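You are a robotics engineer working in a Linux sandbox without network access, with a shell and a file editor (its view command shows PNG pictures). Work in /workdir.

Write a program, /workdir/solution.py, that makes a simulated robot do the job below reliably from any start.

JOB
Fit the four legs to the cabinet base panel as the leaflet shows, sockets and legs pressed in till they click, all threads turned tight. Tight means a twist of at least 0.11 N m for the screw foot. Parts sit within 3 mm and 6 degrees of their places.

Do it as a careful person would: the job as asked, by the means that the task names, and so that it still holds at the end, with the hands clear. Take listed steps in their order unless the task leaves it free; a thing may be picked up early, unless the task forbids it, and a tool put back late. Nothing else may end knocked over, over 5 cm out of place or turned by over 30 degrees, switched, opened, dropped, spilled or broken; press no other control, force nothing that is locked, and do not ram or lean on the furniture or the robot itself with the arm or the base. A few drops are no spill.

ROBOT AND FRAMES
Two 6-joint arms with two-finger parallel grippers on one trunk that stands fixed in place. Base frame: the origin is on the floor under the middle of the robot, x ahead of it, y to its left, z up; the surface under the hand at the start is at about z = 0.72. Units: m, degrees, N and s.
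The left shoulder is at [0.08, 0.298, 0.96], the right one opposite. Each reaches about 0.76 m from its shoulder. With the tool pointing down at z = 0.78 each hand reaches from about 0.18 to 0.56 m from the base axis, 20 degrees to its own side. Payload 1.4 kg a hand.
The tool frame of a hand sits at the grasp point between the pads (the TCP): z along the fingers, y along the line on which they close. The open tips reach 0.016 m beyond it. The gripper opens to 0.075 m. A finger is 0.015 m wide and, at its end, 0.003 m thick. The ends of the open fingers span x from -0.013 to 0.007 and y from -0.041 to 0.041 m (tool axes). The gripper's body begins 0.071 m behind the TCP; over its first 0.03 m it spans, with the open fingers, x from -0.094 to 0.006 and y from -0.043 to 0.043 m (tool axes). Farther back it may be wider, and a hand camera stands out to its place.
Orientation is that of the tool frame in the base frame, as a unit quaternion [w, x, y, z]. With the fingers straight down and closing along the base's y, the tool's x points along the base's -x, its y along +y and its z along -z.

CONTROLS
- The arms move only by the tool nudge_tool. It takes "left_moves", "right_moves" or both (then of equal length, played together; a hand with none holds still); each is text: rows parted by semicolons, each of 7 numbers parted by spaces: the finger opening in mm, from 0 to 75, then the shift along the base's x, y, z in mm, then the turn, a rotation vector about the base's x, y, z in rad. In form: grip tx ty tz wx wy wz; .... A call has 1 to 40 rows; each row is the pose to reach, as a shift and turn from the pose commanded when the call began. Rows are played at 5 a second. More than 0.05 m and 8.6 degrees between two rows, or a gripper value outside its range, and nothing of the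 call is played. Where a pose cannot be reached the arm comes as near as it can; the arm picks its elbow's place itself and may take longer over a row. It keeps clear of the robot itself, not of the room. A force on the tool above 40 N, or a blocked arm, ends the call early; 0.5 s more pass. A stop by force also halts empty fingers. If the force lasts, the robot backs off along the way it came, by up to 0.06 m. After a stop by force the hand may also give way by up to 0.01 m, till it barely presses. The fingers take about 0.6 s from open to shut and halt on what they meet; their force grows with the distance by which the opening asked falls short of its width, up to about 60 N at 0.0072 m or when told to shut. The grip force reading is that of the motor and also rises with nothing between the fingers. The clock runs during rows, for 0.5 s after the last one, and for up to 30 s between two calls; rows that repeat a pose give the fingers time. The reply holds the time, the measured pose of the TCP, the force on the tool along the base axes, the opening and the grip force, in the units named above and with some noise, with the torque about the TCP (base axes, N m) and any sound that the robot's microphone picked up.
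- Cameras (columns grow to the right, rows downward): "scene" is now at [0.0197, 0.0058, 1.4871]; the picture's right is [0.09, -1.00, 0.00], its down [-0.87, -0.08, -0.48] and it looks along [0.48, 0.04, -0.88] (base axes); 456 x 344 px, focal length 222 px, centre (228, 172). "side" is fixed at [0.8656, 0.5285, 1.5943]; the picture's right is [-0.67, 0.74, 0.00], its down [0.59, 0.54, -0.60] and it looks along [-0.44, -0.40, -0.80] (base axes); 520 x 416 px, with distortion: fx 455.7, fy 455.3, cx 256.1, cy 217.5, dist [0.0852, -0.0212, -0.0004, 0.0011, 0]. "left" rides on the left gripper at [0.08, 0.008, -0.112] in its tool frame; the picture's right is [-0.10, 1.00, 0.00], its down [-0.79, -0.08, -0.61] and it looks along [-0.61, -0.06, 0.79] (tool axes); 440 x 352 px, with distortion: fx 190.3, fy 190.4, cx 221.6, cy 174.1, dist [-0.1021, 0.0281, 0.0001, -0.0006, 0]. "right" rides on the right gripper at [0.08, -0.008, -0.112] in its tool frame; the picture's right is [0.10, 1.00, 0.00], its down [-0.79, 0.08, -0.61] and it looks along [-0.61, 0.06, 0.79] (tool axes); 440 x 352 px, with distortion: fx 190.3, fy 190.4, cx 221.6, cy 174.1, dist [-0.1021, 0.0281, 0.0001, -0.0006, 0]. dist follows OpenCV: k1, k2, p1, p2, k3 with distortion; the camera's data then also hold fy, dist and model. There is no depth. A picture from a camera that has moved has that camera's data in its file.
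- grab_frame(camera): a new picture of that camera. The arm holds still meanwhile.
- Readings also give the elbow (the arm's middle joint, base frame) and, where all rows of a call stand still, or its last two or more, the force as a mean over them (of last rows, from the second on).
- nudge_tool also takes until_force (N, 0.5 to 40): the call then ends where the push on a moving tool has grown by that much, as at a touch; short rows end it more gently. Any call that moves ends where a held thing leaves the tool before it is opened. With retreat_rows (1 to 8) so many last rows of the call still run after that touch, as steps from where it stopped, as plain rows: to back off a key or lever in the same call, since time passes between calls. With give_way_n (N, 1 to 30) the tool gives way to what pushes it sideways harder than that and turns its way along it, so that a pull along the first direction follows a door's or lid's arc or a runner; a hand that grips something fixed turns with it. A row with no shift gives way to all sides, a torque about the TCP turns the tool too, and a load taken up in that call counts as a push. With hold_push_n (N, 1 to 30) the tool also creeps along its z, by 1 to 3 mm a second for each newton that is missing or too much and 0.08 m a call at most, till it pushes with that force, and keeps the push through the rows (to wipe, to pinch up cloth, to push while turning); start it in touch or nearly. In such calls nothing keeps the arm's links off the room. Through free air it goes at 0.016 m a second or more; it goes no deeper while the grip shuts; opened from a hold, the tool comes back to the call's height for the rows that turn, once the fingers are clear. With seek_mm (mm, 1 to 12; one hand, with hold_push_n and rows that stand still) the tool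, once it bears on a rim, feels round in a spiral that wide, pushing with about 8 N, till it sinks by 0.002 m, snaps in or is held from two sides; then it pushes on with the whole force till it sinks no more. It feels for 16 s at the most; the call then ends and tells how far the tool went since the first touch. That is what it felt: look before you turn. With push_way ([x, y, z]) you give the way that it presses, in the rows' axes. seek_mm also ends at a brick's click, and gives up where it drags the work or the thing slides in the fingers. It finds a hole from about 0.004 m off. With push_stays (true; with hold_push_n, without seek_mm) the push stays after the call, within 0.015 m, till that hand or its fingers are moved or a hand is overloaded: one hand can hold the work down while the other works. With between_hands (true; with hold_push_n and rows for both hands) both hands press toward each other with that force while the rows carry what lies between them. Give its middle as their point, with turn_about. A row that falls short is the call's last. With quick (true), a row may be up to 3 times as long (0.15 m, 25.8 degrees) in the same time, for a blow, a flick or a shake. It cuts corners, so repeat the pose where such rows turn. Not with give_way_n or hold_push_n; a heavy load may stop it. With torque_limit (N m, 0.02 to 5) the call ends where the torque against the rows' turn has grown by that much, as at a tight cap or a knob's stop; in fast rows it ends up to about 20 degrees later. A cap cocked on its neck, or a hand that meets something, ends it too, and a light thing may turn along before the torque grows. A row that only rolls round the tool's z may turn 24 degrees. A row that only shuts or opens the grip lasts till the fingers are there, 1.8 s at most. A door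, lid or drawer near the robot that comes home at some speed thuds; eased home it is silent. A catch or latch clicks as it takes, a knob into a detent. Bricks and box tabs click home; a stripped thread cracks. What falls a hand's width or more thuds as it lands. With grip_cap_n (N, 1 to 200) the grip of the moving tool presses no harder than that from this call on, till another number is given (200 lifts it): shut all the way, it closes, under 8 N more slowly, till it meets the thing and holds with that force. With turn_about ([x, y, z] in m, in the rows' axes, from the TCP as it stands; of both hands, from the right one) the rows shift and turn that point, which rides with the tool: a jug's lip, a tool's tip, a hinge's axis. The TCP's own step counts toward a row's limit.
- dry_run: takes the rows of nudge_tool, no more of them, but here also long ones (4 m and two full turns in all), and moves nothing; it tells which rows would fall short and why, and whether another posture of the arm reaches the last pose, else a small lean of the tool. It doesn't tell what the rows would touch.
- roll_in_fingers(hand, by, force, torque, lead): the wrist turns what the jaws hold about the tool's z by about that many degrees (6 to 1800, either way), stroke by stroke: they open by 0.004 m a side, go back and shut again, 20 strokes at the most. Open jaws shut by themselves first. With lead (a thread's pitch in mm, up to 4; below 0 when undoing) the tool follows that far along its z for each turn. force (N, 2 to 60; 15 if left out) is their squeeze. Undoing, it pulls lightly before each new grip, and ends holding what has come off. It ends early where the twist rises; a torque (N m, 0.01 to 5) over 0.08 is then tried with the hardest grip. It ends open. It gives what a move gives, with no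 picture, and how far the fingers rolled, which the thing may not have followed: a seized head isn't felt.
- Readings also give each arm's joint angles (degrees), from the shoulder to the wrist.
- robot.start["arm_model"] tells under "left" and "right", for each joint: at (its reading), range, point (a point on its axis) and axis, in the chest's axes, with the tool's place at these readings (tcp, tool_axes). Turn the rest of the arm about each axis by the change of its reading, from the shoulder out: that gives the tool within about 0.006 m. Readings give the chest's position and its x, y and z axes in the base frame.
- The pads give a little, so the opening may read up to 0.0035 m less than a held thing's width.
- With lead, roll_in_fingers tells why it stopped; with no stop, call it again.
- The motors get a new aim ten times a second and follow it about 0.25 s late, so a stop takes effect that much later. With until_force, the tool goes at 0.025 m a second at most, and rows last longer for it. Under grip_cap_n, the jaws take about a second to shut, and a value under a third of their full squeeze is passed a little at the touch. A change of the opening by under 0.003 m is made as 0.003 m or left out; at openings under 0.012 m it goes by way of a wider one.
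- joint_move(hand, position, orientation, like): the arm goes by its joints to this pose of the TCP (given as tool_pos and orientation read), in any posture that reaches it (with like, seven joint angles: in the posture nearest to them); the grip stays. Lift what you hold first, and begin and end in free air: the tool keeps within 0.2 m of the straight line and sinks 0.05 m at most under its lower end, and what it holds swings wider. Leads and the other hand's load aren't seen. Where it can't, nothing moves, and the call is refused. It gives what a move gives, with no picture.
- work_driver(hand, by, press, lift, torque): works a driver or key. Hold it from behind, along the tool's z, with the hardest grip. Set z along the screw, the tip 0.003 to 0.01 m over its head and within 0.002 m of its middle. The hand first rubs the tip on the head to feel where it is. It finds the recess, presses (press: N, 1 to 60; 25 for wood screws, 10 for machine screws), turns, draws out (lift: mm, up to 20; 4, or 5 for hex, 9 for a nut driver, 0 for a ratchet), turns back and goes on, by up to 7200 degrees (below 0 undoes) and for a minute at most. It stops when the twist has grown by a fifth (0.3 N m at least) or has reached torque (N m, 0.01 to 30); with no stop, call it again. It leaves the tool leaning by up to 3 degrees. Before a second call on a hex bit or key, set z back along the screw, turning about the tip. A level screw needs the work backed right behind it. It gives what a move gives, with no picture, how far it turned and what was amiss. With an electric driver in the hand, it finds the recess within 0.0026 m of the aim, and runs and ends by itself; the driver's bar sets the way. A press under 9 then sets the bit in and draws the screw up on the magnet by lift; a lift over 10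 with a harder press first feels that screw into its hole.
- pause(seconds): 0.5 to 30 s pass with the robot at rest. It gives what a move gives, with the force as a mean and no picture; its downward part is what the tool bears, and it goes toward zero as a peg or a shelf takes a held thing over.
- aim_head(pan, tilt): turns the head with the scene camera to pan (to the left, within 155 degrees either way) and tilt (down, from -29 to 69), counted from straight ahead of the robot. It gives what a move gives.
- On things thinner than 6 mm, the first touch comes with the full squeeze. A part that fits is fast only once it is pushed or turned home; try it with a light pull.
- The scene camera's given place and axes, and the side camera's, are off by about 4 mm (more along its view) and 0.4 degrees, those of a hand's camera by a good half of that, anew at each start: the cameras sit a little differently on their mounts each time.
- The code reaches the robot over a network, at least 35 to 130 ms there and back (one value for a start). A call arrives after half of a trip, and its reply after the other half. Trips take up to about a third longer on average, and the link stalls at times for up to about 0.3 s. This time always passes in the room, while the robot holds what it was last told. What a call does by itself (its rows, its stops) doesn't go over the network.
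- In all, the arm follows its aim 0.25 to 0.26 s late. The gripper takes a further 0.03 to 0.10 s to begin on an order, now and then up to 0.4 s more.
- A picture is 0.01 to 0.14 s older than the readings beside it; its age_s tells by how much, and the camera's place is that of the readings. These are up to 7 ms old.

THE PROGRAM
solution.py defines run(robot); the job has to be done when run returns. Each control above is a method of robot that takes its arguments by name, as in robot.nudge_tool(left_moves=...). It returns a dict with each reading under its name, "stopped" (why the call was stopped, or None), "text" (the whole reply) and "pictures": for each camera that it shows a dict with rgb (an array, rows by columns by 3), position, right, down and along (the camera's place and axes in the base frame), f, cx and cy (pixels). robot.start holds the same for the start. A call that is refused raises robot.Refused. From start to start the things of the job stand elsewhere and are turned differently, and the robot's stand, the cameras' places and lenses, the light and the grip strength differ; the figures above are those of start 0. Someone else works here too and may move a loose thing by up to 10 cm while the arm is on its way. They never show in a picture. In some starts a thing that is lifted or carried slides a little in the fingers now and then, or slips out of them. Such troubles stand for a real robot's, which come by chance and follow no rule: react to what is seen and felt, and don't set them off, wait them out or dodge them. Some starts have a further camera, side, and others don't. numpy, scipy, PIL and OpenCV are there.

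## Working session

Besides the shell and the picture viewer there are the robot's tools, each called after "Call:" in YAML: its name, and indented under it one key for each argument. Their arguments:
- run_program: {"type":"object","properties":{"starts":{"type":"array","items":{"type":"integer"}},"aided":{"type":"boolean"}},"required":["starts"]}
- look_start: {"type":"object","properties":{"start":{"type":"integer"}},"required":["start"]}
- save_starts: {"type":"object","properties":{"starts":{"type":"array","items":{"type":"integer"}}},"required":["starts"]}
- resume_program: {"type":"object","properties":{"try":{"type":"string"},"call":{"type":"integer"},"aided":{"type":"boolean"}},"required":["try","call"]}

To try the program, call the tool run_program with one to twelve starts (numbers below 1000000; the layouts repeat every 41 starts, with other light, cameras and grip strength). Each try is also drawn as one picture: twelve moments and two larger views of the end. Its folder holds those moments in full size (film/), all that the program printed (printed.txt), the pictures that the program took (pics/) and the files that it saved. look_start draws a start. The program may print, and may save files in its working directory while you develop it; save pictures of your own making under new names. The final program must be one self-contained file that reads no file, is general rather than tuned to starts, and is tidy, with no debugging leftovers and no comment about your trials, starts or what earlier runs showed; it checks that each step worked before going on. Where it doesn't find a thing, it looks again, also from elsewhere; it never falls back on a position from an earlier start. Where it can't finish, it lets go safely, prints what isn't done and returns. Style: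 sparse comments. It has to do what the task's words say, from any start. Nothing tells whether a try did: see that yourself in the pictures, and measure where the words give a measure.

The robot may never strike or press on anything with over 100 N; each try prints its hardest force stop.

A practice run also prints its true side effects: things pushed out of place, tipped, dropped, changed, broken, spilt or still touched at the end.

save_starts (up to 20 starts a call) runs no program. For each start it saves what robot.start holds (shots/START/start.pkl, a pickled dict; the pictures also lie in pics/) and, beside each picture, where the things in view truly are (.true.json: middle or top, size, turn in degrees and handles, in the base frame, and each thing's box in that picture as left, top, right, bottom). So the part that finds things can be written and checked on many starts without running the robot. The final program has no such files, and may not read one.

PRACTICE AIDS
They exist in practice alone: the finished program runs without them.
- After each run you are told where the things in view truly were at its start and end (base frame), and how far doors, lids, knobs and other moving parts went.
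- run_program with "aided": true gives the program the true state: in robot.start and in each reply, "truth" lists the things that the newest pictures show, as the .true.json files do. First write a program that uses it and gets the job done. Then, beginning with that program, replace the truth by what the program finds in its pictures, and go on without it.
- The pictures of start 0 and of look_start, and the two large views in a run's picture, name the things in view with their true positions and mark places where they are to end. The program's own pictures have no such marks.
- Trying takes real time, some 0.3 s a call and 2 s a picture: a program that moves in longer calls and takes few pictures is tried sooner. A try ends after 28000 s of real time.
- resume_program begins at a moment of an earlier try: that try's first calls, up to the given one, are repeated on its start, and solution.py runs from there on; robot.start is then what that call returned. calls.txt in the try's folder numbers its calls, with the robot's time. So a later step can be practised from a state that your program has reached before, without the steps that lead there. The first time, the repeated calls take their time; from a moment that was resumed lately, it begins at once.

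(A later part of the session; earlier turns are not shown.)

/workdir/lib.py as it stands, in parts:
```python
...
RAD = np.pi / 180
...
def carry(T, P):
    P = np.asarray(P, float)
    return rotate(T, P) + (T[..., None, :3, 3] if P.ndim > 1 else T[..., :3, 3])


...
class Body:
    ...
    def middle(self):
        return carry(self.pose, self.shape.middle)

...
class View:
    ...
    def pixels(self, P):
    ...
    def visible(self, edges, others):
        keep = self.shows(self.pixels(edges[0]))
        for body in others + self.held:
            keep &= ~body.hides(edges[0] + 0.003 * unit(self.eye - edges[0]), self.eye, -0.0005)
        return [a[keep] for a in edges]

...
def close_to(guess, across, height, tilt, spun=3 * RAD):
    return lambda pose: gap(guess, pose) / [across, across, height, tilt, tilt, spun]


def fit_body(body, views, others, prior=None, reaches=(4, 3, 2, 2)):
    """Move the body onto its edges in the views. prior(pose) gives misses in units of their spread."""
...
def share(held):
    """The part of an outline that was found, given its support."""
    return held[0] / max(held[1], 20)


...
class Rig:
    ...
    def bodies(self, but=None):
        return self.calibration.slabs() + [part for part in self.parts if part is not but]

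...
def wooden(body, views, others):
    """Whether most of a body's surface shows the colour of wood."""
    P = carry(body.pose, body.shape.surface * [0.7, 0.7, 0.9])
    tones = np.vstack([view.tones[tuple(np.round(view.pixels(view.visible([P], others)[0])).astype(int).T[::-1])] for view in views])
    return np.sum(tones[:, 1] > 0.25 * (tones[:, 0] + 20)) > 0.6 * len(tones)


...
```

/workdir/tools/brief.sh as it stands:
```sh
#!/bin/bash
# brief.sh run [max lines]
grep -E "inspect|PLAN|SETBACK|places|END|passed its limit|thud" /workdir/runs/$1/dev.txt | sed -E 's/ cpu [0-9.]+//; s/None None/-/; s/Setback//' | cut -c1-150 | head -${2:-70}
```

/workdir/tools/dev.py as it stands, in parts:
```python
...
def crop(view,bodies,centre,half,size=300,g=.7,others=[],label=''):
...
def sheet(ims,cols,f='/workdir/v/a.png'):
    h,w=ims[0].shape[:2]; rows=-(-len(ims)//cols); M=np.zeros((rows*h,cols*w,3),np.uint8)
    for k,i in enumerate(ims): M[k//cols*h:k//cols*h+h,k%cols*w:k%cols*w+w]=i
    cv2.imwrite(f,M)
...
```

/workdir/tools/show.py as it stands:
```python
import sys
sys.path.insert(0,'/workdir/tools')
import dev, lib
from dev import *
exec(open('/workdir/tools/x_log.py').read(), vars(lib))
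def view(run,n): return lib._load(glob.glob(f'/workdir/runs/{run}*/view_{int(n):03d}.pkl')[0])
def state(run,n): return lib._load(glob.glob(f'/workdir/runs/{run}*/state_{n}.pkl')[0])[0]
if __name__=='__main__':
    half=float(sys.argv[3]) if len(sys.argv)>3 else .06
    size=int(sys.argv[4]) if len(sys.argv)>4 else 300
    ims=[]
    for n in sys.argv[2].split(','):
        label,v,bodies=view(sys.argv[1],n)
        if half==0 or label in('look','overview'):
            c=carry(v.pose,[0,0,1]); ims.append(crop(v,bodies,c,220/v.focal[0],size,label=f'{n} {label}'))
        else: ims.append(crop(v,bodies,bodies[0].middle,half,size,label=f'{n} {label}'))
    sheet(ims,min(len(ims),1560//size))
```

Call:
run_program:
  starts: [280,270,282,300,264,249,253,271,278,248]
  aided: true

```text
start 280: the program ran to its end; ended at 1764 s after 1102 calls; force stops 0; side effects: none; picture: runs/034_start280/film.png
truly, at the start (base frame, m): cabinet base panel middle [0.482, -0.165, 0.729], turned -89.0 degrees; leg socket middle [0.354, 0.083, 0.742], turned 125.0 degrees; leg socket middle [0.505, 0.107, 0.756], turned 0.0 degrees; leg socket middle [0.475, -0.641, 0.743], turned 180.0 degrees; leg socket middle [0.419, -0.29, 0.757], turned 50.0 degrees; cabinet leg middle [0.425, 0.283, 0.767], turned 0.0 degrees; cabinet leg middle [0.505, 0.283, 0.767], turned 0.0 degrees; cabinet leg middle [0.505, -0.583, 0.767], turned 180.0 degrees; cabinet leg middle [0.549, -0.65, 0.736], turned 110.0 degrees; screw foot middle [0.425, 0.195, 0.744], turned 0.0 degrees; screw foot middle [0.505, 0.195, 0.744], turned 0.0 degrees; screw foot middle [0.505, -0.495, 0.744], turned -180.0 degrees; screw foot middle [0.425, -0.495, 0.744], turned -180.0 degrees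; brown parts board middle [0.465, -0.495, 0.733], turned 180.0 degrees; blue plug middle [0.33, 0.638, 0.738], turned 180.0 degrees; pine parts board middle [0.465, 0.195, 0.733], turned 0.0 degrees
truly, at the end (base frame, m): cabinet base panel middle [0.482, -0.166, 0.729], turned -88.0 degrees; leg socket middle [0.54, -0.034, 0.747], turned -88.0 degrees; leg socket middle [0.416, -0.038, 0.747], turned -88.0 degrees; leg socket middle [0.548, -0.294, 0.747], turned -89.0 degrees; leg socket middle [0.424, -0.297, 0.747], turned 92.0 degrees; cabinet leg middle [0.424, -0.297, 0.786], turned -108.0 degrees; cabinet leg middle [0.54, -0.034, 0.786], turned -58.0 degrees; cabinet leg middle [0.548, -0.294, 0.786], turned 151.0 degrees; cabinet leg middle [0.416, -0.038, 0.786], turned 48.0 degrees; screw foot middle [0.416, -0.038, 0.825], turned 132.0 degrees; screw foot middle [0.54, -0.034, 0.825], turned 32.0 degrees; screw foot middle [0.548, -0.294, 0.825], turned -168.0 degrees; screw foot middle [0.424, -0.297, 0.825], turned 101.0 degrees; blue plug middle [0.18, 0.638, 0.738], turned -180.0 degrees; blue lead middle [0.255, 0.743, 0.735]; brown parts board middle [0.465, -0.495, 0.733], turned 180.0 degrees
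All sockets and legs have clicked and all feet are tight.

start 270: the program ran to its end; ended at 1714 s after 1073 calls; force stops 0; side effects: none; picture: runs/034_start270/film.png
truly, at the start (base frame, m): cabinet base panel middle [0.54, -0.1, 0.729], turned -90.0 degrees; leg socket middle [0.41, 0.106, 0.743], turned 160.0 degrees; leg socket middle [0.588, 0.118, 0.756], turned 29.0 degrees; leg socket middle [0.575, -0.355, 0.756], turned -179.0 degrees; leg socket middle [0.446, -0.269, 0.757], turned -171.0 degrees; cabinet leg middle [0.475, 0.333, 0.767], turned 0.0 degrees; cabinet leg middle [0.555, 0.333, 0.767], turned 0.0 degrees; cabinet leg middle [0.578, -0.531, 0.767], turned -179.0 degrees; cabinet leg middle [0.498, -0.533, 0.767], turned -179.0 degrees; screw foot middle [0.475, 0.245, 0.744], turned 0.0 degrees; screw foot middle [0.555, 0.245, 0.744], turned 0.0 degrees; screw foot middle [0.584, -0.607, 0.737], turned -174.0 degrees; screw foot middle [0.497, -0.445, 0.744], turned -179.0 degrees; pine parts board middle [0.515, 0.245, 0.733], turned 0.0 degrees; brown parts board middle [0.537, -0.444, 0.733], turned -179.0 degrees
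truly, at the end (base frame, m): cabinet base panel middle [0.539, -0.1, 0.729], turned -90.0 degrees; leg socket middle [0.478, 0.03, 0.747], turned -90.0 degrees; leg socket middle [0.602, 0.029, 0.747], turned 90.0 degrees; leg socket middle [0.6, -0.231, 0.747], turned -91.0 degrees; leg socket middle [0.476, -0.23, 0.747], turned -90.0 degrees; cabinet leg middle [0.478, 0.03, 0.786], turned -20.0 degrees; cabinet leg middle [0.602, 0.029, 0.786], turned -60.0 degrees; cabinet leg middle [0.6, -0.231, 0.786], turned -171.0 degrees; cabinet leg middle [0.476, -0.23, 0.786], turned 49.0 degrees; screw foot middle [0.478, 0.03, 0.825], turned 169.0 degrees; screw foot middle [0.602, 0.029, 0.825], turned 0.0 degrees; screw foot middle [0.6, -0.231, 0.825], turned -50.0 degrees; screw foot middle [0.476, -0.23, 0.825], turned 19.0 degrees; blue plug middle [0.23, 0.688, 0.738], turned -180.0 degrees; blue lead middle [0.305, 0.793, 0.735]
All sockets and legs have clicked and all feet are tight.

start 282: the program ran to its end; ended at 1509 s after 983 calls; force stops 0; side effects: none; picture: runs/034_start282/film.png
truly, at the start (base frame, m): cabinet base panel middle [0.479, -0.048, 0.729], turned -90.0 degrees; leg socket middle [0.366, 0.21, 0.743], turned 77.0 degrees; leg socket middle [0.511, 0.217, 0.756], turned 4.0 degrees; leg socket middle [0.505, -0.307, 0.756], turned -180.0 degrees; leg socket middle [0.379, -0.234, 0.746], turned -71.0 degrees; cabinet leg middle [0.419, 0.387, 0.767], turned 4.0 degrees; cabinet leg middle [0.498, 0.392, 0.767], turned 4.0 degrees; cabinet leg middle [0.63, -0.488, 0.736], turned 124.0 degrees; cabinet leg middle [0.425, -0.483, 0.767], turned 180.0 degrees; screw foot middle [0.425, 0.299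, 0.744], turned 4.0 degrees; screw foot middle [0.505, 0.304, 0.744], turned 4.0 degrees; screw foot middle [0.505, -0.395, 0.744], turned 180.0 degrees; screw foot middle [0.425, -0.395, 0.744], turned 180.0 degrees; brown parts board middle [0.465, -0.395, 0.733], turned -180.0 degrees; blue plug middle [0.33, 0.738, 0.738], turned 180.0 degrees; green plug middle [0.37, 0.738, 0.738], turned -180.0 degrees
truly, at the end (base frame, m): cabinet base panel middle [0.479, -0.048, 0.729], turned -90.0 degrees; leg socket middle [0.418, 0.082, 0.747], turned 90.0 degrees; leg socket middle [0.542, 0.081, 0.747], turned 90.0 degrees; leg socket middle [0.54, -0.179, 0.747], turned -90.0 degrees; leg socket middle [0.416, -0.178, 0.747], turned -90.0 degrees; cabinet leg middle [0.418, 0.082, 0.786], turned 89.0 degrees; cabinet leg middle [0.542, 0.081, 0.786], turned -20.0 degrees; cabinet leg middle [0.54, -0.179, 0.786], turned -90.0 degrees; cabinet leg middle [0.416, -0.178, 0.786], turned 89.0 degrees; screw foot middle [0.418, 0.082, 0.825], turned 110.0 degrees; screw foot middle [0.542, 0.081, 0.825], turned -1.0 degrees; screw foot middle [0.54, -0.179, 0.825], turned 40.0 degrees; screw foot middle [0.416, -0.178, 0.825], turned -130.0 degrees
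All sockets and legs have clicked and all feet are tight.

start 300: the program ran to its end; ended at 1685 s after 1033 calls; force stops 0; side effects: none; picture: runs/034_start300/film.png
truly, at the start (base frame, m): cabinet base panel middle [0.49, 0.0, 0.729], turned -90.0 degrees; leg socket middle [0.329, 0.213, 0.739], turned 160.0 degrees; leg socket middle [0.505, 0.257, 0.756], turned 0.0 degrees; leg socket middle [0.505, -0.257, 0.756], turned -180.0 degrees; leg socket middle [0.391, -0.194, 0.752], turned -10.0 degrees; cabinet leg middle [0.425, 0.433, 0.767], turned 0.0 degrees; cabinet leg middle [0.505, 0.433, 0.767], turned 0.0 degrees; cabinet leg middle [0.505, -0.433, 0.767], turned -180.0 degrees; cabinet leg middle [0.425, -0.433, 0.767], turned -180.0 degrees; screw foot middle [0.425, 0.345, 0.744], turned 0.0 degrees; screw foot middle [0.505, 0.345, 0.744], turned 0.0 degrees; screw foot middle [0.505, -0.345, 0.744], turned -180.0 degrees; screw foot middle [0.425, -0.345, 0.744], turned -180.0 degrees; pine parts board middle [0.465, 0.345, 0.733], turned 0.0 degrees; brown parts board middle [0.465, -0.345, 0.733], turned -180.0 degrees; cabinet leaflet middle [0.729, -0.008, 0.853], turned -90.0 degrees
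truly, at the end (base frame, m): cabinet base panel middle [0.489, 0.002, 0.729], turned -90.0 degrees; leg socket middle [0.426, 0.131, 0.747], turned 91.0 degrees; leg socket middle [0.55, 0.132, 0.747], turned -90.0 degrees; leg socket middle [0.552, -0.128, 0.747], turned 90.0 degrees; leg socket middle [0.428, -0.129, 0.747], turned -90.0 degrees; cabinet leg middle [0.426, 0.131, 0.786], turned 90.0 degrees; cabinet leg middle [0.55, 0.132, 0.786], turned -20.0 degrees; cabinet leg middle [0.552, -0.128, 0.786], turned -160.0 degrees; cabinet leg middle [0.428, -0.129, 0.786], turned 90.0 degrees; screw foot middle [0.426, 0.131, 0.825], turned 102.0 degrees; screw foot middle [0.55, 0.132, 0.825], turned -10.0 degrees; screw foot middle [0.552, -0.128, 0.825], turned 160.0 degrees; screw foot middle [0.428, -0.129, 0.825], turned 70.0 degrees
All sockets and legs have clicked and all feet are tight.

start 264: the program ran to its end; ended at 2641 s after 1501 calls; force stops 0; side effects: none; picture: runs/034_start264/film.png
truly, at the start (base frame, m): cabinet base panel middle [0.49, 0.0, 0.729], turned -90.0 degrees; leg socket middle [0.42, 0.202, 0.753], turned 172.0 degrees; leg socket middle [0.505, 0.257, 0.756], turned 0.0 degrees; leg socket middle [0.505, -0.257, 0.756], turned -180.0 degrees; leg socket middle [0.363, -0.18, 0.739], turned 100.0 degrees; cabinet leg middle [0.425, 0.433, 0.767], turned 0.0 degrees; cabinet leg middle [0.505, 0.433, 0.767], turned 0.0 degrees; cabinet leg middle [0.505, -0.433, 0.767], turned -180.0 degrees; cabinet leg middle [0.425, -0.433, 0.767], turned -180.0 degrees; screw foot middle [0.425, 0.345, 0.744], turned 0.0 degrees; screw foot middle [0.572, 0.332, 0.737], turned 157.0 degrees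; screw foot middle [0.505, -0.345, 0.744], turned -180.0 degrees; screw foot middle [0.425, -0.345, 0.744], turned -180.0 degrees; brown parts board middle [0.465, -0.345, 0.733], turned -180.0 degrees; pine parts board middle [0.465, 0.345, 0.733], turned 0.0 degrees
truly, at the end (base frame, m): cabinet base panel middle [0.49, 0.0, 0.729], turned -90.0 degrees; leg socket middle [0.429, 0.13, 0.747], turned -90.0 degrees; leg socket middle [0.553, 0.13, 0.747], turned 90.0 degrees; leg socket middle [0.552, -0.13, 0.747], turned -91.0 degrees; leg socket middle [0.428, -0.13, 0.747], turned 89.0 degrees; cabinet leg middle [0.429, 0.13, 0.786], turned 89.0 degrees; cabinet leg middle [0.553, 0.13, 0.786], turned -71.0 degrees; cabinet leg middle [0.552, -0.13, 0.786], turned 140.0 degrees; cabinet leg middle [0.428, -0.13, 0.786], turned 89.0 degrees; screw foot middle [0.429, 0.13, 0.825], turned 130.0 degrees; screw foot middle [0.553, 0.13, 0.825], turned 110.0 degrees; screw foot middle [0.552, -0.13, 0.825], turned 159.0 degrees; screw foot middle [0.428, -0.13, 0.825], turned -130.0 degrees; blue plug middle [0.33, 0.788, 0.738], turned 180.0 degrees
All sockets and legs have clicked and all feet are tight.

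start 249: the program ran to its end; ended at 1815 s after 1158 calls; force stops 0; side effects: none; picture: runs/034_start249/film.png
truly, at the start (base frame, m): cabinet base panel middle [0.489, -0.052, 0.729], turned -89.0 degrees; leg socket middle [0.34, 0.268, 0.738], turned -86.0 degrees; leg socket middle [0.491, 0.245, 0.756], turned -5.0 degrees; leg socket middle [0.512, -0.242, 0.752], turned 152.0 degrees; leg socket middle [0.435, -0.157, 0.757], turned -12.0 degrees; cabinet leg middle [0.427, 0.428, 0.767], turned -5.0 degrees; cabinet leg middle [0.507, 0.421, 0.767], turned -5.0 degrees; cabinet leg middle [0.508, -0.485, 0.767], turned -179.0 degrees; cabinet leg middle [0.281, -0.477, 0.736], turned 79.0 degrees; screw foot middle [0.419, 0.34, 0.744], turned -5.0 degrees; screw foot middle [0.564, 0.315, 0.737], turned -102.0 degrees; screw foot middle [0.507, -0.397, 0.744], turned -179.0 degrees; screw foot middle [0.427, -0.398, 0.744], turned -179.0 degrees; blue plug middle [0.33, 0.738, 0.738], turned 180.0 degrees; green plug middle [0.37, 0.738, 0.738], turned -180.0 degrees; lighting board middle [0.485, 0.765, 0.767], turned 180.0 degrees
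truly, at the end (base frame, m): cabinet base panel middle [0.49, -0.053, 0.729], turned -90.0 degrees; leg socket middle [0.552, 0.077, 0.747], turned 90.0 degrees; leg socket middle [0.428, 0.077, 0.747], turned 90.0 degrees; leg socket middle [0.552, -0.183, 0.747], turned 90.0 degrees; leg socket middle [0.428, -0.183, 0.747], turned -90.0 degrees; cabinet leg middle [0.428, 0.077, 0.786], turned 110.0 degrees; cabinet leg middle [0.552, 0.077, 0.786], turned -90.0 degrees; cabinet leg middle [0.552, -0.183, 0.786], turned -150.0 degrees; cabinet leg middle [0.428, -0.183, 0.786], turned -111.0 degrees; screw foot middle [0.428, 0.077, 0.825], turned -90.0 degrees; screw foot middle [0.552, 0.077, 0.825], turned -180.0 degrees; screw foot middle [0.552, -0.183, 0.825], turned 50.0 degrees; screw foot middle [0.428, -0.183, 0.825], turned -139.0 degrees; blue plug middle [0.18, 0.738, 0.738], turned -180.0 degrees; blue plug middle [0.33, 0.738, 0.738], turned 180.0 degrees
All sockets and legs have clicked and all feet are tight.

start 253: the program ran to its end; ended at 1808 s after 1088 calls; force stops 0; side effects: none; picture: runs/034_start253/film.png
truly, at the start (base frame, m): cabinet base panel middle [0.491, -0.043, 0.729], turned -90.0 degrees; leg socket middle [0.341, 0.213, 0.739], turned -179.0 degrees; leg socket middle [0.505, 0.207, 0.756], turned 0.0 degrees; leg socket middle [0.493, -0.302, 0.756], turned 179.0 degrees; leg socket middle [0.347, -0.156, 0.738], turned 154.0 degrees; cabinet leg middle [0.425, 0.383, 0.767], turned 0.0 degrees; cabinet leg middle [0.505, 0.383, 0.767], turned 0.0 degrees; cabinet leg middle [0.489, -0.478, 0.767], turned 179.0 degrees; cabinet leg middle [0.488, -0.591, 0.736], turned 162.0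 degrees; screw foot middle [0.425, 0.295, 0.744], turned 0.0 degrees; screw foot middle [0.571, 0.298, 0.737], turned 14.0 degrees; screw foot middle [0.375, -0.546, 0.737], turned -154.0 degrees; screw foot middle [0.411, -0.389, 0.744], turned 179.0 degrees; blue plug middle [0.33, 0.738, 0.738], turned 180.0 degrees; green plug middle [0.37, 0.738, 0.738], turned -180.0 degrees; lighting board middle [0.485, 0.765, 0.767], turned 180.0 degrees
truly, at the end (base frame, m): cabinet base panel middle [0.49, -0.043, 0.729], turned -90.0 degrees; leg socket middle [0.552, 0.087, 0.747], turned -90.0 degrees; leg socket middle [0.428, 0.087, 0.747], turned 90.0 degrees; leg socket middle [0.553, -0.173, 0.747], turned 90.0 degrees; leg socket middle [0.429, -0.173, 0.747], turned 90.0 degrees; cabinet leg middle [0.428, 0.087, 0.786], turned 91.0 degrees; cabinet leg middle [0.552, 0.087, 0.786], turned -70.0 degrees; cabinet leg middle [0.429, -0.173, 0.786], turned -131.0 degrees; cabinet leg middle [0.553, -0.173, 0.786], turned 123.0 degrees; screw foot middle [0.428, 0.087, 0.825], turned -69.0 degrees; screw foot middle [0.552, 0.087, 0.825], turned -57.0 degrees; screw foot middle [0.553, -0.173, 0.825], turned 61.0 degrees; screw foot middle [0.429, -0.173, 0.825], turned 31.0 degrees; blue plug middle [0.33, 0.738, 0.738], turned 180.0 degrees; brown parts board middle [0.451, -0.389, 0.733], turned 179.0 degrees
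Setback: the leg is not where it was seen
All sockets and legs have clicked and all feet are tight.

start 271: the program ran to its end; ended at 1742 s after 1120 calls; force stops 0; side effects: none; picture: runs/034_start271/film.png
truly, at the start (base frame, m): cabinet base panel middle [0.54, 0.05, 0.729], turned -90.0 degrees; leg socket middle [0.386, 0.342, 0.739], turned 32.0 degrees; leg socket middle [0.619, 0.276, 0.739], turned 91.0 degrees; leg socket middle [0.6, -0.152, 0.753], turned 111.0 degrees; leg socket middle [0.436, -0.146, 0.752], turned 162.0 degrees; cabinet leg middle [0.475, 0.483, 0.767], turned 0.0 degrees; cabinet leg middle [0.555, 0.483, 0.767], turned 0.0 degrees; cabinet leg middle [0.555, -0.383, 0.767], turned -180.0 degrees; cabinet leg middle [0.475, -0.383, 0.767], turned -180.0 degrees; screw foot middle [0.475, 0.395, 0.744], turned 0.0 degrees; screw foot middle [0.555, 0.395, 0.744], turned 0.0 degrees; screw foot middle [0.58, -0.453, 0.737], turned -169.0 degrees; screw foot middle [0.475, -0.295, 0.744], turned -180.0 degrees; brown parts board middle [0.515, -0.295, 0.733], turned -180.0 degrees; pine parts board middle [0.515, 0.395, 0.733], turned 0.0 degrees; blue plug middle [0.23, 0.838, 0.738], turned -180.0 degrees
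truly, at the end (base frame, m): cabinet base panel middle [0.542, 0.05, 0.729], turned -89.0 degrees; leg socket middle [0.478, 0.179, 0.747], turned 91.0 degrees; leg socket middle [0.602, 0.181, 0.747], turned 91.0 degrees; leg socket middle [0.605, -0.079, 0.747], turned 91.0 degrees; leg socket middle [0.481, -0.081, 0.747], turned 90.0 degrees; cabinet leg middle [0.478, 0.179, 0.786], turned -40.0 degrees; cabinet leg middle [0.602, 0.181, 0.786], turned -9.0 degrees; cabinet leg middle [0.605, -0.079, 0.786], turned 171.0 degrees; cabinet leg middle [0.481, -0.081, 0.786], turned -179.0 degrees; screw foot middle [0.478, 0.179, 0.825], turned -69.0 degrees; screw foot middle [0.602, 0.181, 0.825], turned -20.0 degrees; screw foot middle [0.605, -0.079, 0.825], turned -58.0 degrees; screw foot middle [0.481, -0.081, 0.825], turned -128.0 degrees
All sockets and legs have clicked and all feet are tight.

start 278: the program ran to its end; ended at 1702 s after 1061 calls; force stops 0; side effects: none; picture: runs/034_start278/film.png
truly, at the start (base frame, m): cabinet base panel middle [0.54, 0.0, 0.729], turned -90.0 degrees; leg socket middle [0.413, 0.199, 0.746], turned -170.0 degrees; leg socket middle [0.555, 0.257, 0.756], turned 0.0 degrees; leg socket middle [0.613, -0.239, 0.742], turned 74.0 degrees; leg socket middle [0.426, -0.143, 0.746], turned 34.0 degrees; cabinet leg middle [0.475, 0.433, 0.767], turned 0.0 degrees; cabinet leg middle [0.555, 0.433, 0.767], turned 0.0 degrees; cabinet leg middle [0.541, -0.438, 0.767], turned 178.0 degrees; cabinet leg middle [0.461, -0.434, 0.767], turned 178.0 degrees; screw foot middle [0.475, 0.345, 0.744], turned 0.0 degrees; screw foot middle [0.621, 0.325, 0.737], turned 59.0 degrees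; screw foot middle [0.544, -0.35, 0.744], turned 178.0 degrees; screw foot middle [0.464, -0.346, 0.744], turned 178.0 degrees; brown parts board middle [0.504, -0.348, 0.733], turned 178.0 degrees; pine parts board middle [0.515, 0.345, 0.733], turned 0.0 degrees; blue plug middle [0.23, 0.788, 0.738], turned -180.0 degrees
truly, at the end (base frame, m): cabinet base panel middle [0.54, 0.002, 0.729], turned -91.0 degrees; leg socket middle [0.6, -0.129, 0.747], turned 89.0 degrees; leg socket middle [0.603, 0.131, 0.747], turned -91.0 degrees; leg socket middle [0.479, 0.132, 0.747], turned 89.0 degrees; leg socket middle [0.476, -0.128, 0.747], turned 90.0 degrees; cabinet leg middle [0.479, 0.132, 0.786], turned 120.0 degrees; cabinet leg middle [0.603, 0.131, 0.786], turned -61.0 degrees; cabinet leg middle [0.6, -0.129, 0.786], turned -121.0 degrees; cabinet leg middle [0.476, -0.128, 0.786], turned -160.0 degrees; screw foot middle [0.479, 0.132, 0.825], turned -20.0 degrees; screw foot middle [0.603, 0.131, 0.825], turned 131.0 degrees; screw foot middle [0.6, -0.129, 0.825], turned 150.0 degrees; screw foot middle [0.476, -0.128, 0.825], turned -91.0 degrees
All sockets and legs have clicked and all feet are tight.

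start 248: the program ran to its end; ended at 1926 s after 1236 calls; force stops 0; side effects: none; picture: runs/034_start248/film.png
truly, at the start (base frame, m): cabinet base panel middle [0.423, -0.08, 0.729], turned 180.0 degrees; leg socket middle [0.347, 0.266, 0.739], turned -43.0 degrees; leg socket middle [0.539, 0.15, 0.743], turned -172.0 degrees; leg socket middle [0.493, -0.282, 0.756], turned -171.0 degrees; leg socket middle [0.356, -0.236, 0.738], turned 25.0 degrees; cabinet leg middle [0.456, 0.498, 0.736], turned -154.0 degrees; cabinet leg middle [0.507, 0.387, 0.767], turned -2.0 degrees; cabinet leg middle [0.52, -0.456, 0.767], turned -171.0 degrees; cabinet leg middle [0.441, -0.468, 0.767], turned -171.0 degrees; screw foot middle [0.425, 0.301, 0.744], turned -2.0 degrees; screw foot middle [0.505, 0.299, 0.744], turned -2.0 degrees; screw foot middle [0.572, -0.358, 0.737], turned -118.0 degrees; screw foot middle [0.428, -0.381, 0.744], turned -171.0 degrees; brown parts board middle [0.467, -0.375, 0.733], turned -171.0 degrees; pine parts board middle [0.465, 0.3, 0.733], turned -2.0 degrees; cabinet leaflet middle [0.759, -0.048, 0.853], turned -89.0 degrees
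truly, at the end (base frame, m): cabinet base panel middle [0.425, -0.079, 0.729], turned 180.0 degrees; leg socket middle [0.296, -0.016, 0.747], turned -180.0 degrees; leg socket middle [0.556, -0.018, 0.747], turned 180.0 degrees; leg socket middle [0.555, -0.142, 0.747], turned 180.0 degrees; leg socket middle [0.295, -0.14, 0.747], turned 180.0 degrees; cabinet leg middle [0.296, -0.016, 0.786], turned 48.0 degrees; cabinet leg middle [0.556, -0.018, 0.786], turned -51.0 degrees; cabinet leg middle [0.555, -0.142, 0.786], turned -80.0 degrees; cabinet leg middle [0.295, -0.14, 0.786], turned 0.0 degrees; screw foot middle [0.296, -0.016, 0.825], turned 180.0 degrees; screw foot middle [0.556, -0.018, 0.825], turned -21.0 degrees; screw foot middle [0.555, -0.142, 0.825], turned -100.0 degrees; screw foot middle [0.295, -0.14, 0.825], turned 41.0 degrees; blue plug middle [0.18, 0.738, 0.738], turned -180.0 degrees
Setback: the foot slipped out of the fingers
All sockets and legs have clicked and all feet are tight.
```

```bash
cd /workdir; for s in 264 248 253 280; do echo "== $s"; tools/brief.sh 034_start$s 90 | grep -v "PLAN.*/0 -> [0-3]"; done
```

```text
== 264
13 24s places 1 llsf 0:0.96/81 1:0.79/130
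21 39s places 2 ls 0:0.94/166 1:0.76/87 2:0.81/140
27 48s inspect [0.355, -0.167, 0.743] socket[0.361, -0.175, 0.74]/29 0.84 TRUE[-0.8 -0.8 -0.4] tilt 29 est 29.2
36 74s inspect [0.42, 0.214, 0.743] socket[0.415, 0.207, 0.754]/14 0.78 TRUE[ 0.3 -0.2 -0.7] tilt 14 est 14.0
42 95s inspect [0.567, 0.336, 0.743] foot[0.566, 0.337, 0.737]/55 0.79 TRUE[ 0.2 -0.1  0.2] tilt 55 est 55.0
49 109s inspect [0.363, 0.203, 0.743] -
59 131s inspect [0.422, -0.334, 0.766] foot[0.423, -0.341, 0.746]/0 0.89 TRUE[-0.  -0.3 -1.3] tilt 0 est 0.0
66 146s inspect [0.497, -0.333, 0.766] -
74 168s inspect [0.286, 0.642, 0.743] -
83 190s inspect [0.521, -0.441, 0.766] -
94 210s places 1  0:0.98/164 1:0.97/106 2:0.80/144
102 224s places 2  0:0.96/157 1:0.94/62 2:0.86/123
113 250s inspect [0.363, 0.197, 0.742] -
125 278s inspect [0.529, -0.453, 0.765] -
134 297s inspect [0.363, 0.123, 0.742] -
142 317s inspect [0.499, -0.339, 0.765] -
150 338s inspect [0.284, 0.635, 0.742] -
157 354s inspect [0.356, 0.634, 0.742] -
163 369s inspect [0.225, 0.635, 0.742] -
174 401s inspect [0.316, -0.181, 0.742] foot[0.349, -0.176, 0.761]/149 0.39 TRUE[  73.9 -165.5  -16.7] tilt 0 est 148.5
185 430s inspect [0.523, 0.632, 0.742] -
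192 448s inspect [0.595, 0.106, 0.756] -
200 467s places 0  0:0.96/206 1:0.90/67 2:0.76/49
206 474s places 0  0:0.96/103 2:0.95/34
214 490s places 0  0:0.98/193 1:0.69/39 2:0.97/70
220 497s places 0  0:0.98/114 1:0.96/79
233 518s places 1 llsf 0:0.94/170 1:0.77/138 2:0.82/96
241 533s places 2 ls 0:0.94/166 1:0.73/87 2:0.81/138
247 542s inspect [0.354, -0.173, 0.743] socket[0.36, -0.177, 0.74]/29 0.87 TRUE[-1.  -0.6 -0.4] tilt 29 est 29.0
256 565s inspect [0.401, 0.206, 0.743] socket[0.415, 0.204, 0.754]/14 0.80 TRUE[ 0.3 -0.  -0.5] tilt 14 est 13.9
263 586s inspect [0.566, 0.331, 0.743] foot[0.566, 0.334, 0.738]/55 0.76 TRUE[ 0.3 -0.2 -0.4] tilt 55 est 55.2
269 599s inspect [0.362, 0.197, 0.743] -
281 629s inspect [0.525, -0.453, 0.766] -
290 646s inspect [0.362, 0.124, 0.743] -
298 666s inspect [0.421, -0.34, 0.766] foot[0.422, -0.343, 0.745]/0 0.91 TRUE[-0.3 -0.6 -0.6] tilt 0 est 0.0
305 680s inspect [0.495, -0.339, 0.766] -
314 702s inspect [0.285, 0.636, 0.743] -
320 716s inspect [0.357, 0.635, 0.743] -
332 744s inspect [0.363, 0.194, 0.743] -
341 762s inspect [0.528, -0.456, 0.766] -
349 783s inspect [0.359, 0.136, 0.743] -
357 802s inspect [0.498, -0.342, 0.766] -
365 824s inspect [0.284, 0.633, 0.743] -
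371 838s inspect [0.356, 0.632, 0.743] -
379 857s inspect [0.315, -0.183, 0.743] -
387 878s inspect [0.523, 0.629, 0.743] -
393 893s inspect [0.229, 0.631, 0.743] -
399 910s inspect [0.595, 0.103, 0.757] -
413 935s inspect [0.34, -0.468, 0.743] -
425 963s inspect [0.509, -0.482, 0.743] leg[0.503, -0.43, 0.768]/0 0.79 TRUE[-0.2 -0.9 -0.3] tilt 0 est 0.0
431 972s inspect [0.422, -0.482, 0.743] -
441 987s inspect [0.497, -0.34, 0.766] foot[0.502, -0.342, 0.746]/0 0.90 TRUE[ 0.2 -0.8 -1.2] tilt 0 est 0.0
541 1143s PLAN right socket[0.36, -0.177, 0.74]/29 -> 1 socket[0.425, -0.129, 0.748]/0 cost 0.31 pitch -5 tool tilts [24, 5]
590 1208s PLAN left socket[0.415, 0.204, 0.754]/14 -> 3 socket[0.423, 0.132, 0.748]/0 cost 0.05 pitch 5 tool tilts [9, 5]
982 1814s PLAN left foot[0.566, 0.334, 0.738]/55 -> None foot[0.29, 0.535, 0.738]/55 cost 1.15 pitch 75 tool tilts [20, 20]
1025 1881s inspect [0.29, 0.535, 0.743] foot[0.293, 0.538, 0.739]/53 0.90 TRUE[ 0.6  0.9 -1.3] tilt 54 est 53.4
1025 1881s PLAN left foot[0.293, 0.538, 0.739]/53 -> 2 foot[0.548, 0.132, 0.835]/0 cost 0.71 pitch 25 tool tilts [28, 25]
1501 2640s END real 2945
== 248
12 24s places 1 lff 0:0.97/108 1:0.91/138 2:0.88/82
21 41s places 2 llsf 0:0.99/62 2:0.83/157
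27 52s inspect [0.354, -0.222, 0.742] socket[0.357, -0.23, 0.738]/25 0.87 TRUE[-0.4  0.1 -0.5] tilt 26 est 25.4
36 76s inspect [0.348, 0.274, 0.742] socket[0.346, 0.27, 0.738]/0 0.81 TRUE[0.9 1.9 0.6] tilt 0 est 0.0
42 96s inspect [0.538, 0.162, 0.742] socket[0.539, 0.156, 0.743]/46 0.77 TRUE[ 0.6  0.2 -0. ] tilt 46 est 45.8
51 126s inspect [0.576, -0.344, 0.742] foot[0.573, -0.352, 0.74]/56 0.87 TRUE[ 1.5 -0.  -3.4] tilt 56 est 55.7
63 155s inspect [0.424, 0.483, 0.742] leg[0.454, 0.503, 0.736]/90 0.74 TRUE[1.5 0.9 0.1] tilt 90 est 90.0
63 155s PLAN left socket[0.539, 0.156, 0.743]/46 -> 3 socket[0.554, -0.012, 0.747]/0 cost 1.56 pitch 40 tool tilts [22, 40]
198 343s PLAN right socket[0.357, -0.23, 0.738]/25 -> 0 socket[0.295, -0.136, 0.747]/0 cost 0.20 pitch -10 tool tilts [15, 10]
345 545s PLAN left leg[0.454, 0.503, 0.736]/90 -> 1 leg[0.294, -0.013, 0.785]/0 cost 2.43 pitch -45 tool tilts [45, 45]
681 1057s PLAN right foot[0.573, -0.352, 0.74]/56 -> None foot[0.305, -0.5, 0.737]/55 cost 1.40 pitch 80 tool tilts [25, 27]
726 1119s inspect [0.305, -0.5, 0.742] foot[0.31, -0.506, 0.738]/53 0.91 TRUE[-1.2 -0.  -1.3] tilt 54 est 53.4
726 1119s PLAN right foot[0.31, -0.506, 0.738]/53 -> 2 foot[0.554, -0.138, 0.834]/0 cost 0.78 pitch 30 tool tilts [24, 30]
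943 1461s SETBACK ('the foot slipped out of the fingers')
956 1482s inspect [0.314, 0.197, 0.742] foot[0.31, 0.203, 0.738]/54 0.92 TRUE[ 0.5  1.3 -1. ] tilt 54 est 53.7
956 1482s PLAN left foot[0.31, 0.203, 0.738]/54 -> 1 foot[0.294, -0.013, 0.834]/0 cost 0.80 pitch 35 tool tilts [19, 35]
1236 1926s END real 2295
== 253
13 24s places 1 llsf 0:0.97/87 1:0.83/130
21 38s places 2 lsf 0:0.99/224 1:0.92/73 2:0.82/146
29 53s inspect [0.344, 0.212, 0.742] socket[0.344, 0.213, 0.74]/0 0.74 TRUE[-0.9  0.9 -0.2] tilt 0 est 0.0
37 77s inspect [0.349, -0.152, 0.742] socket[0.349, -0.155, 0.739]/25 0.71 TRUE[-0.7 -0.1 -0.3] tilt 26 est 25.3
44 98s inspect [0.373, -0.539, 0.742] foot[0.376, -0.543, 0.739]/55 0.89 TRUE[-0.5 -1.9 -0.8] tilt 56 est 54.9
53 120s inspect [0.58, 0.3, 0.742] foot[0.573, 0.297, 0.739]/56 0.65 TRUE[ 1.  1. -1.] tilt 55 est 55.9
64 149s inspect [0.453, -0.565, 0.742] leg[0.489, -0.589, 0.737]/90 0.74 TRUE[ 0.7 -1.4 -0.2] tilt 90 est 90.0
206 363s PLAN right socket[0.349, -0.155, 0.739]/25 -> 1 socket[0.43, -0.172, 0.748]/0 cost 0.22 pitch -5 tool tilts [20, 5]
285 480s PLAN right leg[0.489, -0.589, 0.737]/90 -> 0 leg[0.555, -0.173, 0.787]/0 cost 2.48 pitch -45 tool tilts [45, 45]
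290 494s SETBACK ('the leg is not where it was seen')
306 524s inspect [0.509, -0.59, 0.743] leg[0.551, -0.613, 0.737]/90 0.74 TRUE[-0.3 -1.7  0.1] tilt 90 est 90.0
306 524s PLAN right leg[0.551, -0.613, 0.737]/90 -> None leg[0.26, 0.04, 0.737]/90 cost 5.03 pitch -65 tool tilts [27, 25]
350 604s inspect [0.26, 0.04, 0.743] leg[0.257, 0.039, 0.738]/90 0.63 TRUE[-1.6 -0.9 -1.1] tilt 90 est 90.0
350 604s PLAN right leg[0.257, 0.039, 0.738]/90 -> 0 leg[0.554, -0.173, 0.787]/0 cost 2.30 pitch -45 tool tilts [45, 45]
488 802s PLAN left foot[0.573, 0.297, 0.739]/56 -> 2 foot[0.555, 0.089, 0.835]/0 cost 2.03 pitch 60 tool tilts [21, 60]
647 1072s PLAN right foot[0.376, -0.543, 0.739]/55 -> 0 foot[0.555, -0.172, 0.835]/0 cost 2.43 pitch -55 tool tilts [21, 55]
1088 1808s END real 2182
== 280
12 22s places 1 llsff 0:0.98/129 1:0.81/131
22 38s places 2 lff 0:0.98/107 2:0.92/131
31 56s inspect [0.344, 0.088, 0.742] socket[0.35, 0.083, 0.743]/27 0.86 TRUE[-1.9 -0.5 -0. ] tilt 28 est 27.2
39 79s inspect [0.414, -0.287, 0.756] socket[0.415, -0.289, 0.758]/0 0.87 TRUE[ 1.6 -1.1  0.3] tilt 0 est 0.0
48 116s inspect [0.465, -0.645, 0.742] leg[0.546, -0.649, 0.736]/90 0.72 TRUE[4.5 0.5 0.5] tilt 90 est 90.0
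57 134s inspect [0.589, -0.433, 0.742] -
65 153s inspect [0.344, 0.285, 0.742] -
72 168s inspect [0.349, 0.203, 0.742] -
81 188s places 1  0:0.98/133 1:0.98/103
90 203s places 2  0:0.98/105 2:0.97/122
96 214s inspect [0.469, -0.648, 0.743] socket[0.472, -0.639, 0.744]/48 0.85 TRUE[ 4.4 -0.8 -0.3] tilt 48 est 47.7
96 214s PLAN right socket[0.35, 0.083, 0.743]/27 -> 2 socket[0.537, -0.032, 0.748]/0 cost 0.82 pitch -15 tool tilts [13, 15]
146 296s PLAN right socket[0.472, -0.639, 0.745]/48 -> None socket[0.275, -0.545, 0.748]/35 cost 1.19 pitch 60 tool tilts [20, 26]
186 361s inspect [0.275, -0.545, 0.743] socket[0.271, -0.545, 0.741]/26 0.94 TRUE[ 1.3 -2.5 -2. ] tilt 26 est 26.0
186 361s PLAN right socket[0.271, -0.545, 0.741]/26 -> 0 socket[0.544, -0.292, 0.748]/0 cost 0.31 pitch 10 tool tilts [16, 10]
338 580s PLAN right leg[0.546, -0.649, 0.737]/90 -> None leg[0.26, -0.005, 0.737]/90 cost 6.26 pitch 120 tool tilts [30, 30]
384 664s inspect [0.26, -0.005, 0.744] leg[0.257, -0.002, 0.738]/90 0.73 TRUE[-2.1 -2.2 -0.4] tilt 90 est 90.0
425 722s PLAN left leg[0.257, -0.002, 0.738]/90 -> 3 leg[0.414, -0.036, 0.787]/0 cost 2.27 pitch -45 tool tilts [45, 45]
1102 1764s END real 2169
```

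```bash
cd /workdir/tools; ls ../runs/034_start264/view_0[0-9][0-9].pkl | xargs -n1 basename | tr '\n' ' '; cat > t88.py <<'E'
from show import *
run='034_start264'
rig=state(run,441)
calls=sorted(int(p[-7:-4]) for p in glob.glob(f'/workdir/runs/{run}/view_[0-9][0-9][0-9].pkl'))
P=[p for p in rig.parts if p.slab==2 and p.middle[1]<-.3]
ims=[]
for n in [c for c in calls if 14<=c<=21 or 60<=c<=66 or 75<=c<=83]:
    lab,v,b=view(run,n)
    for p in P:
        others=rig.bodies(p); q=Body(p.shape,p.pose)
        h=fit_body(q,[v],others,close_to(q.pose,.003,.001,.1*RAD))
        pts=carry(q.pose,q.shape.surface*[.7,.7,.9]); vis=v.visible([pts],others)[0]
        if len(vis)==0: continue
        t=v.tones[tuple(np.round(v.pixels(vis)).astype(int).T[::-1])]
        print(n,p.shape.name,p.middle.round(2),h.round(),round(share(h),2),'wood',wooden(q,[v],others),np.median(t,0).round(),round(np.mean(t[:,1]>.25*(t[:,0]+20)),2))
    ims.append(crop(v,P,np.array([.465,-.385,.76]),.12,380,label=str(n)))
sheet(ims,4)
E
python3 t88.py
```

```text
view_006.pkl view_010.pkl view_013.pkl view_018.pkl view_021.pkl view_024.pkl view_027.pkl view_032.pkl view_036.pkl view_039.pkl view_042.pkl view_046.pkl view_049.pkl view_056.pkl view_059.pkl view_063.pkl view_066.pkl view_071.pkl view_074.pkl view_080.pkl view_083.pkl view_086.pkl view_090.pkl view_094.pkl view_099.pkl 21 leg [ 0.42 -0.43  0.77] [18. 34.] 0.54 wood False [26.  9.] 0.38
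21 foot [ 0.42 -0.34  0.75] [70. 76.] 0.93 wood True [62. 22.] 0.77
21 leg [ 0.5  -0.43  0.77] [36. 82.] 0.44 wood True [68. 28.] 0.68
21 foot [ 0.5  -0.34  0.75] [69. 75.] 0.93 wood True [95. 34.] 0.92
63 leg [ 0.42 -0.43  0.77] [48. 64.] 0.76 wood True [53. 26.] 0.86
63 foot [ 0.42 -0.34  0.75] [61. 67.] 0.91 wood False [49. 12.] 0.0
63 leg [ 0.5  -0.43  0.77] [68. 86.] 0.79 wood True [65. 31.] 0.89
63 foot [ 0.5  -0.34  0.75] [63. 68.] 0.93 wood False [44. 15.] 0.31
66 foot [ 0.42 -0.34  0.75] [53. 61.] 0.87 wood True [44. 17.] 0.69
66 leg [ 0.5  -0.43  0.77] [28. 64.] 0.43 wood True [75. 30.] 0.67
66 foot [ 0.5  -0.34  0.75] [61. 67.] 0.9 wood True [82. 30.] 0.98
80 leg [ 0.42 -0.43  0.77] [20. 44.] 0.45 wood False [23.  8.] 0.25
80 foot [ 0.42 -0.34  0.75] [65. 72.] 0.9 wood True [54. 20.] 0.77
80 leg [ 0.5  -0.43  0.77] [67. 79.] 0.85 wood False [69. 24.] 0.56
80 foot [ 0.5  -0.34  0.75] [67. 73.] 0.92 wood True [58. 22.] 0.94
83 leg [ 0.42 -0.43  0.77] [73. 83.] 0.88 wood True [80. 34.] 0.76
83 leg [ 0.5  -0.43  0.77] [71. 82.] 0.87 wood True [74. 34.] 0.77
83 foot [ 0.5  -0.34  0.75] [20. 22.] 0.89 wood True [50. 18.] 0.65
```

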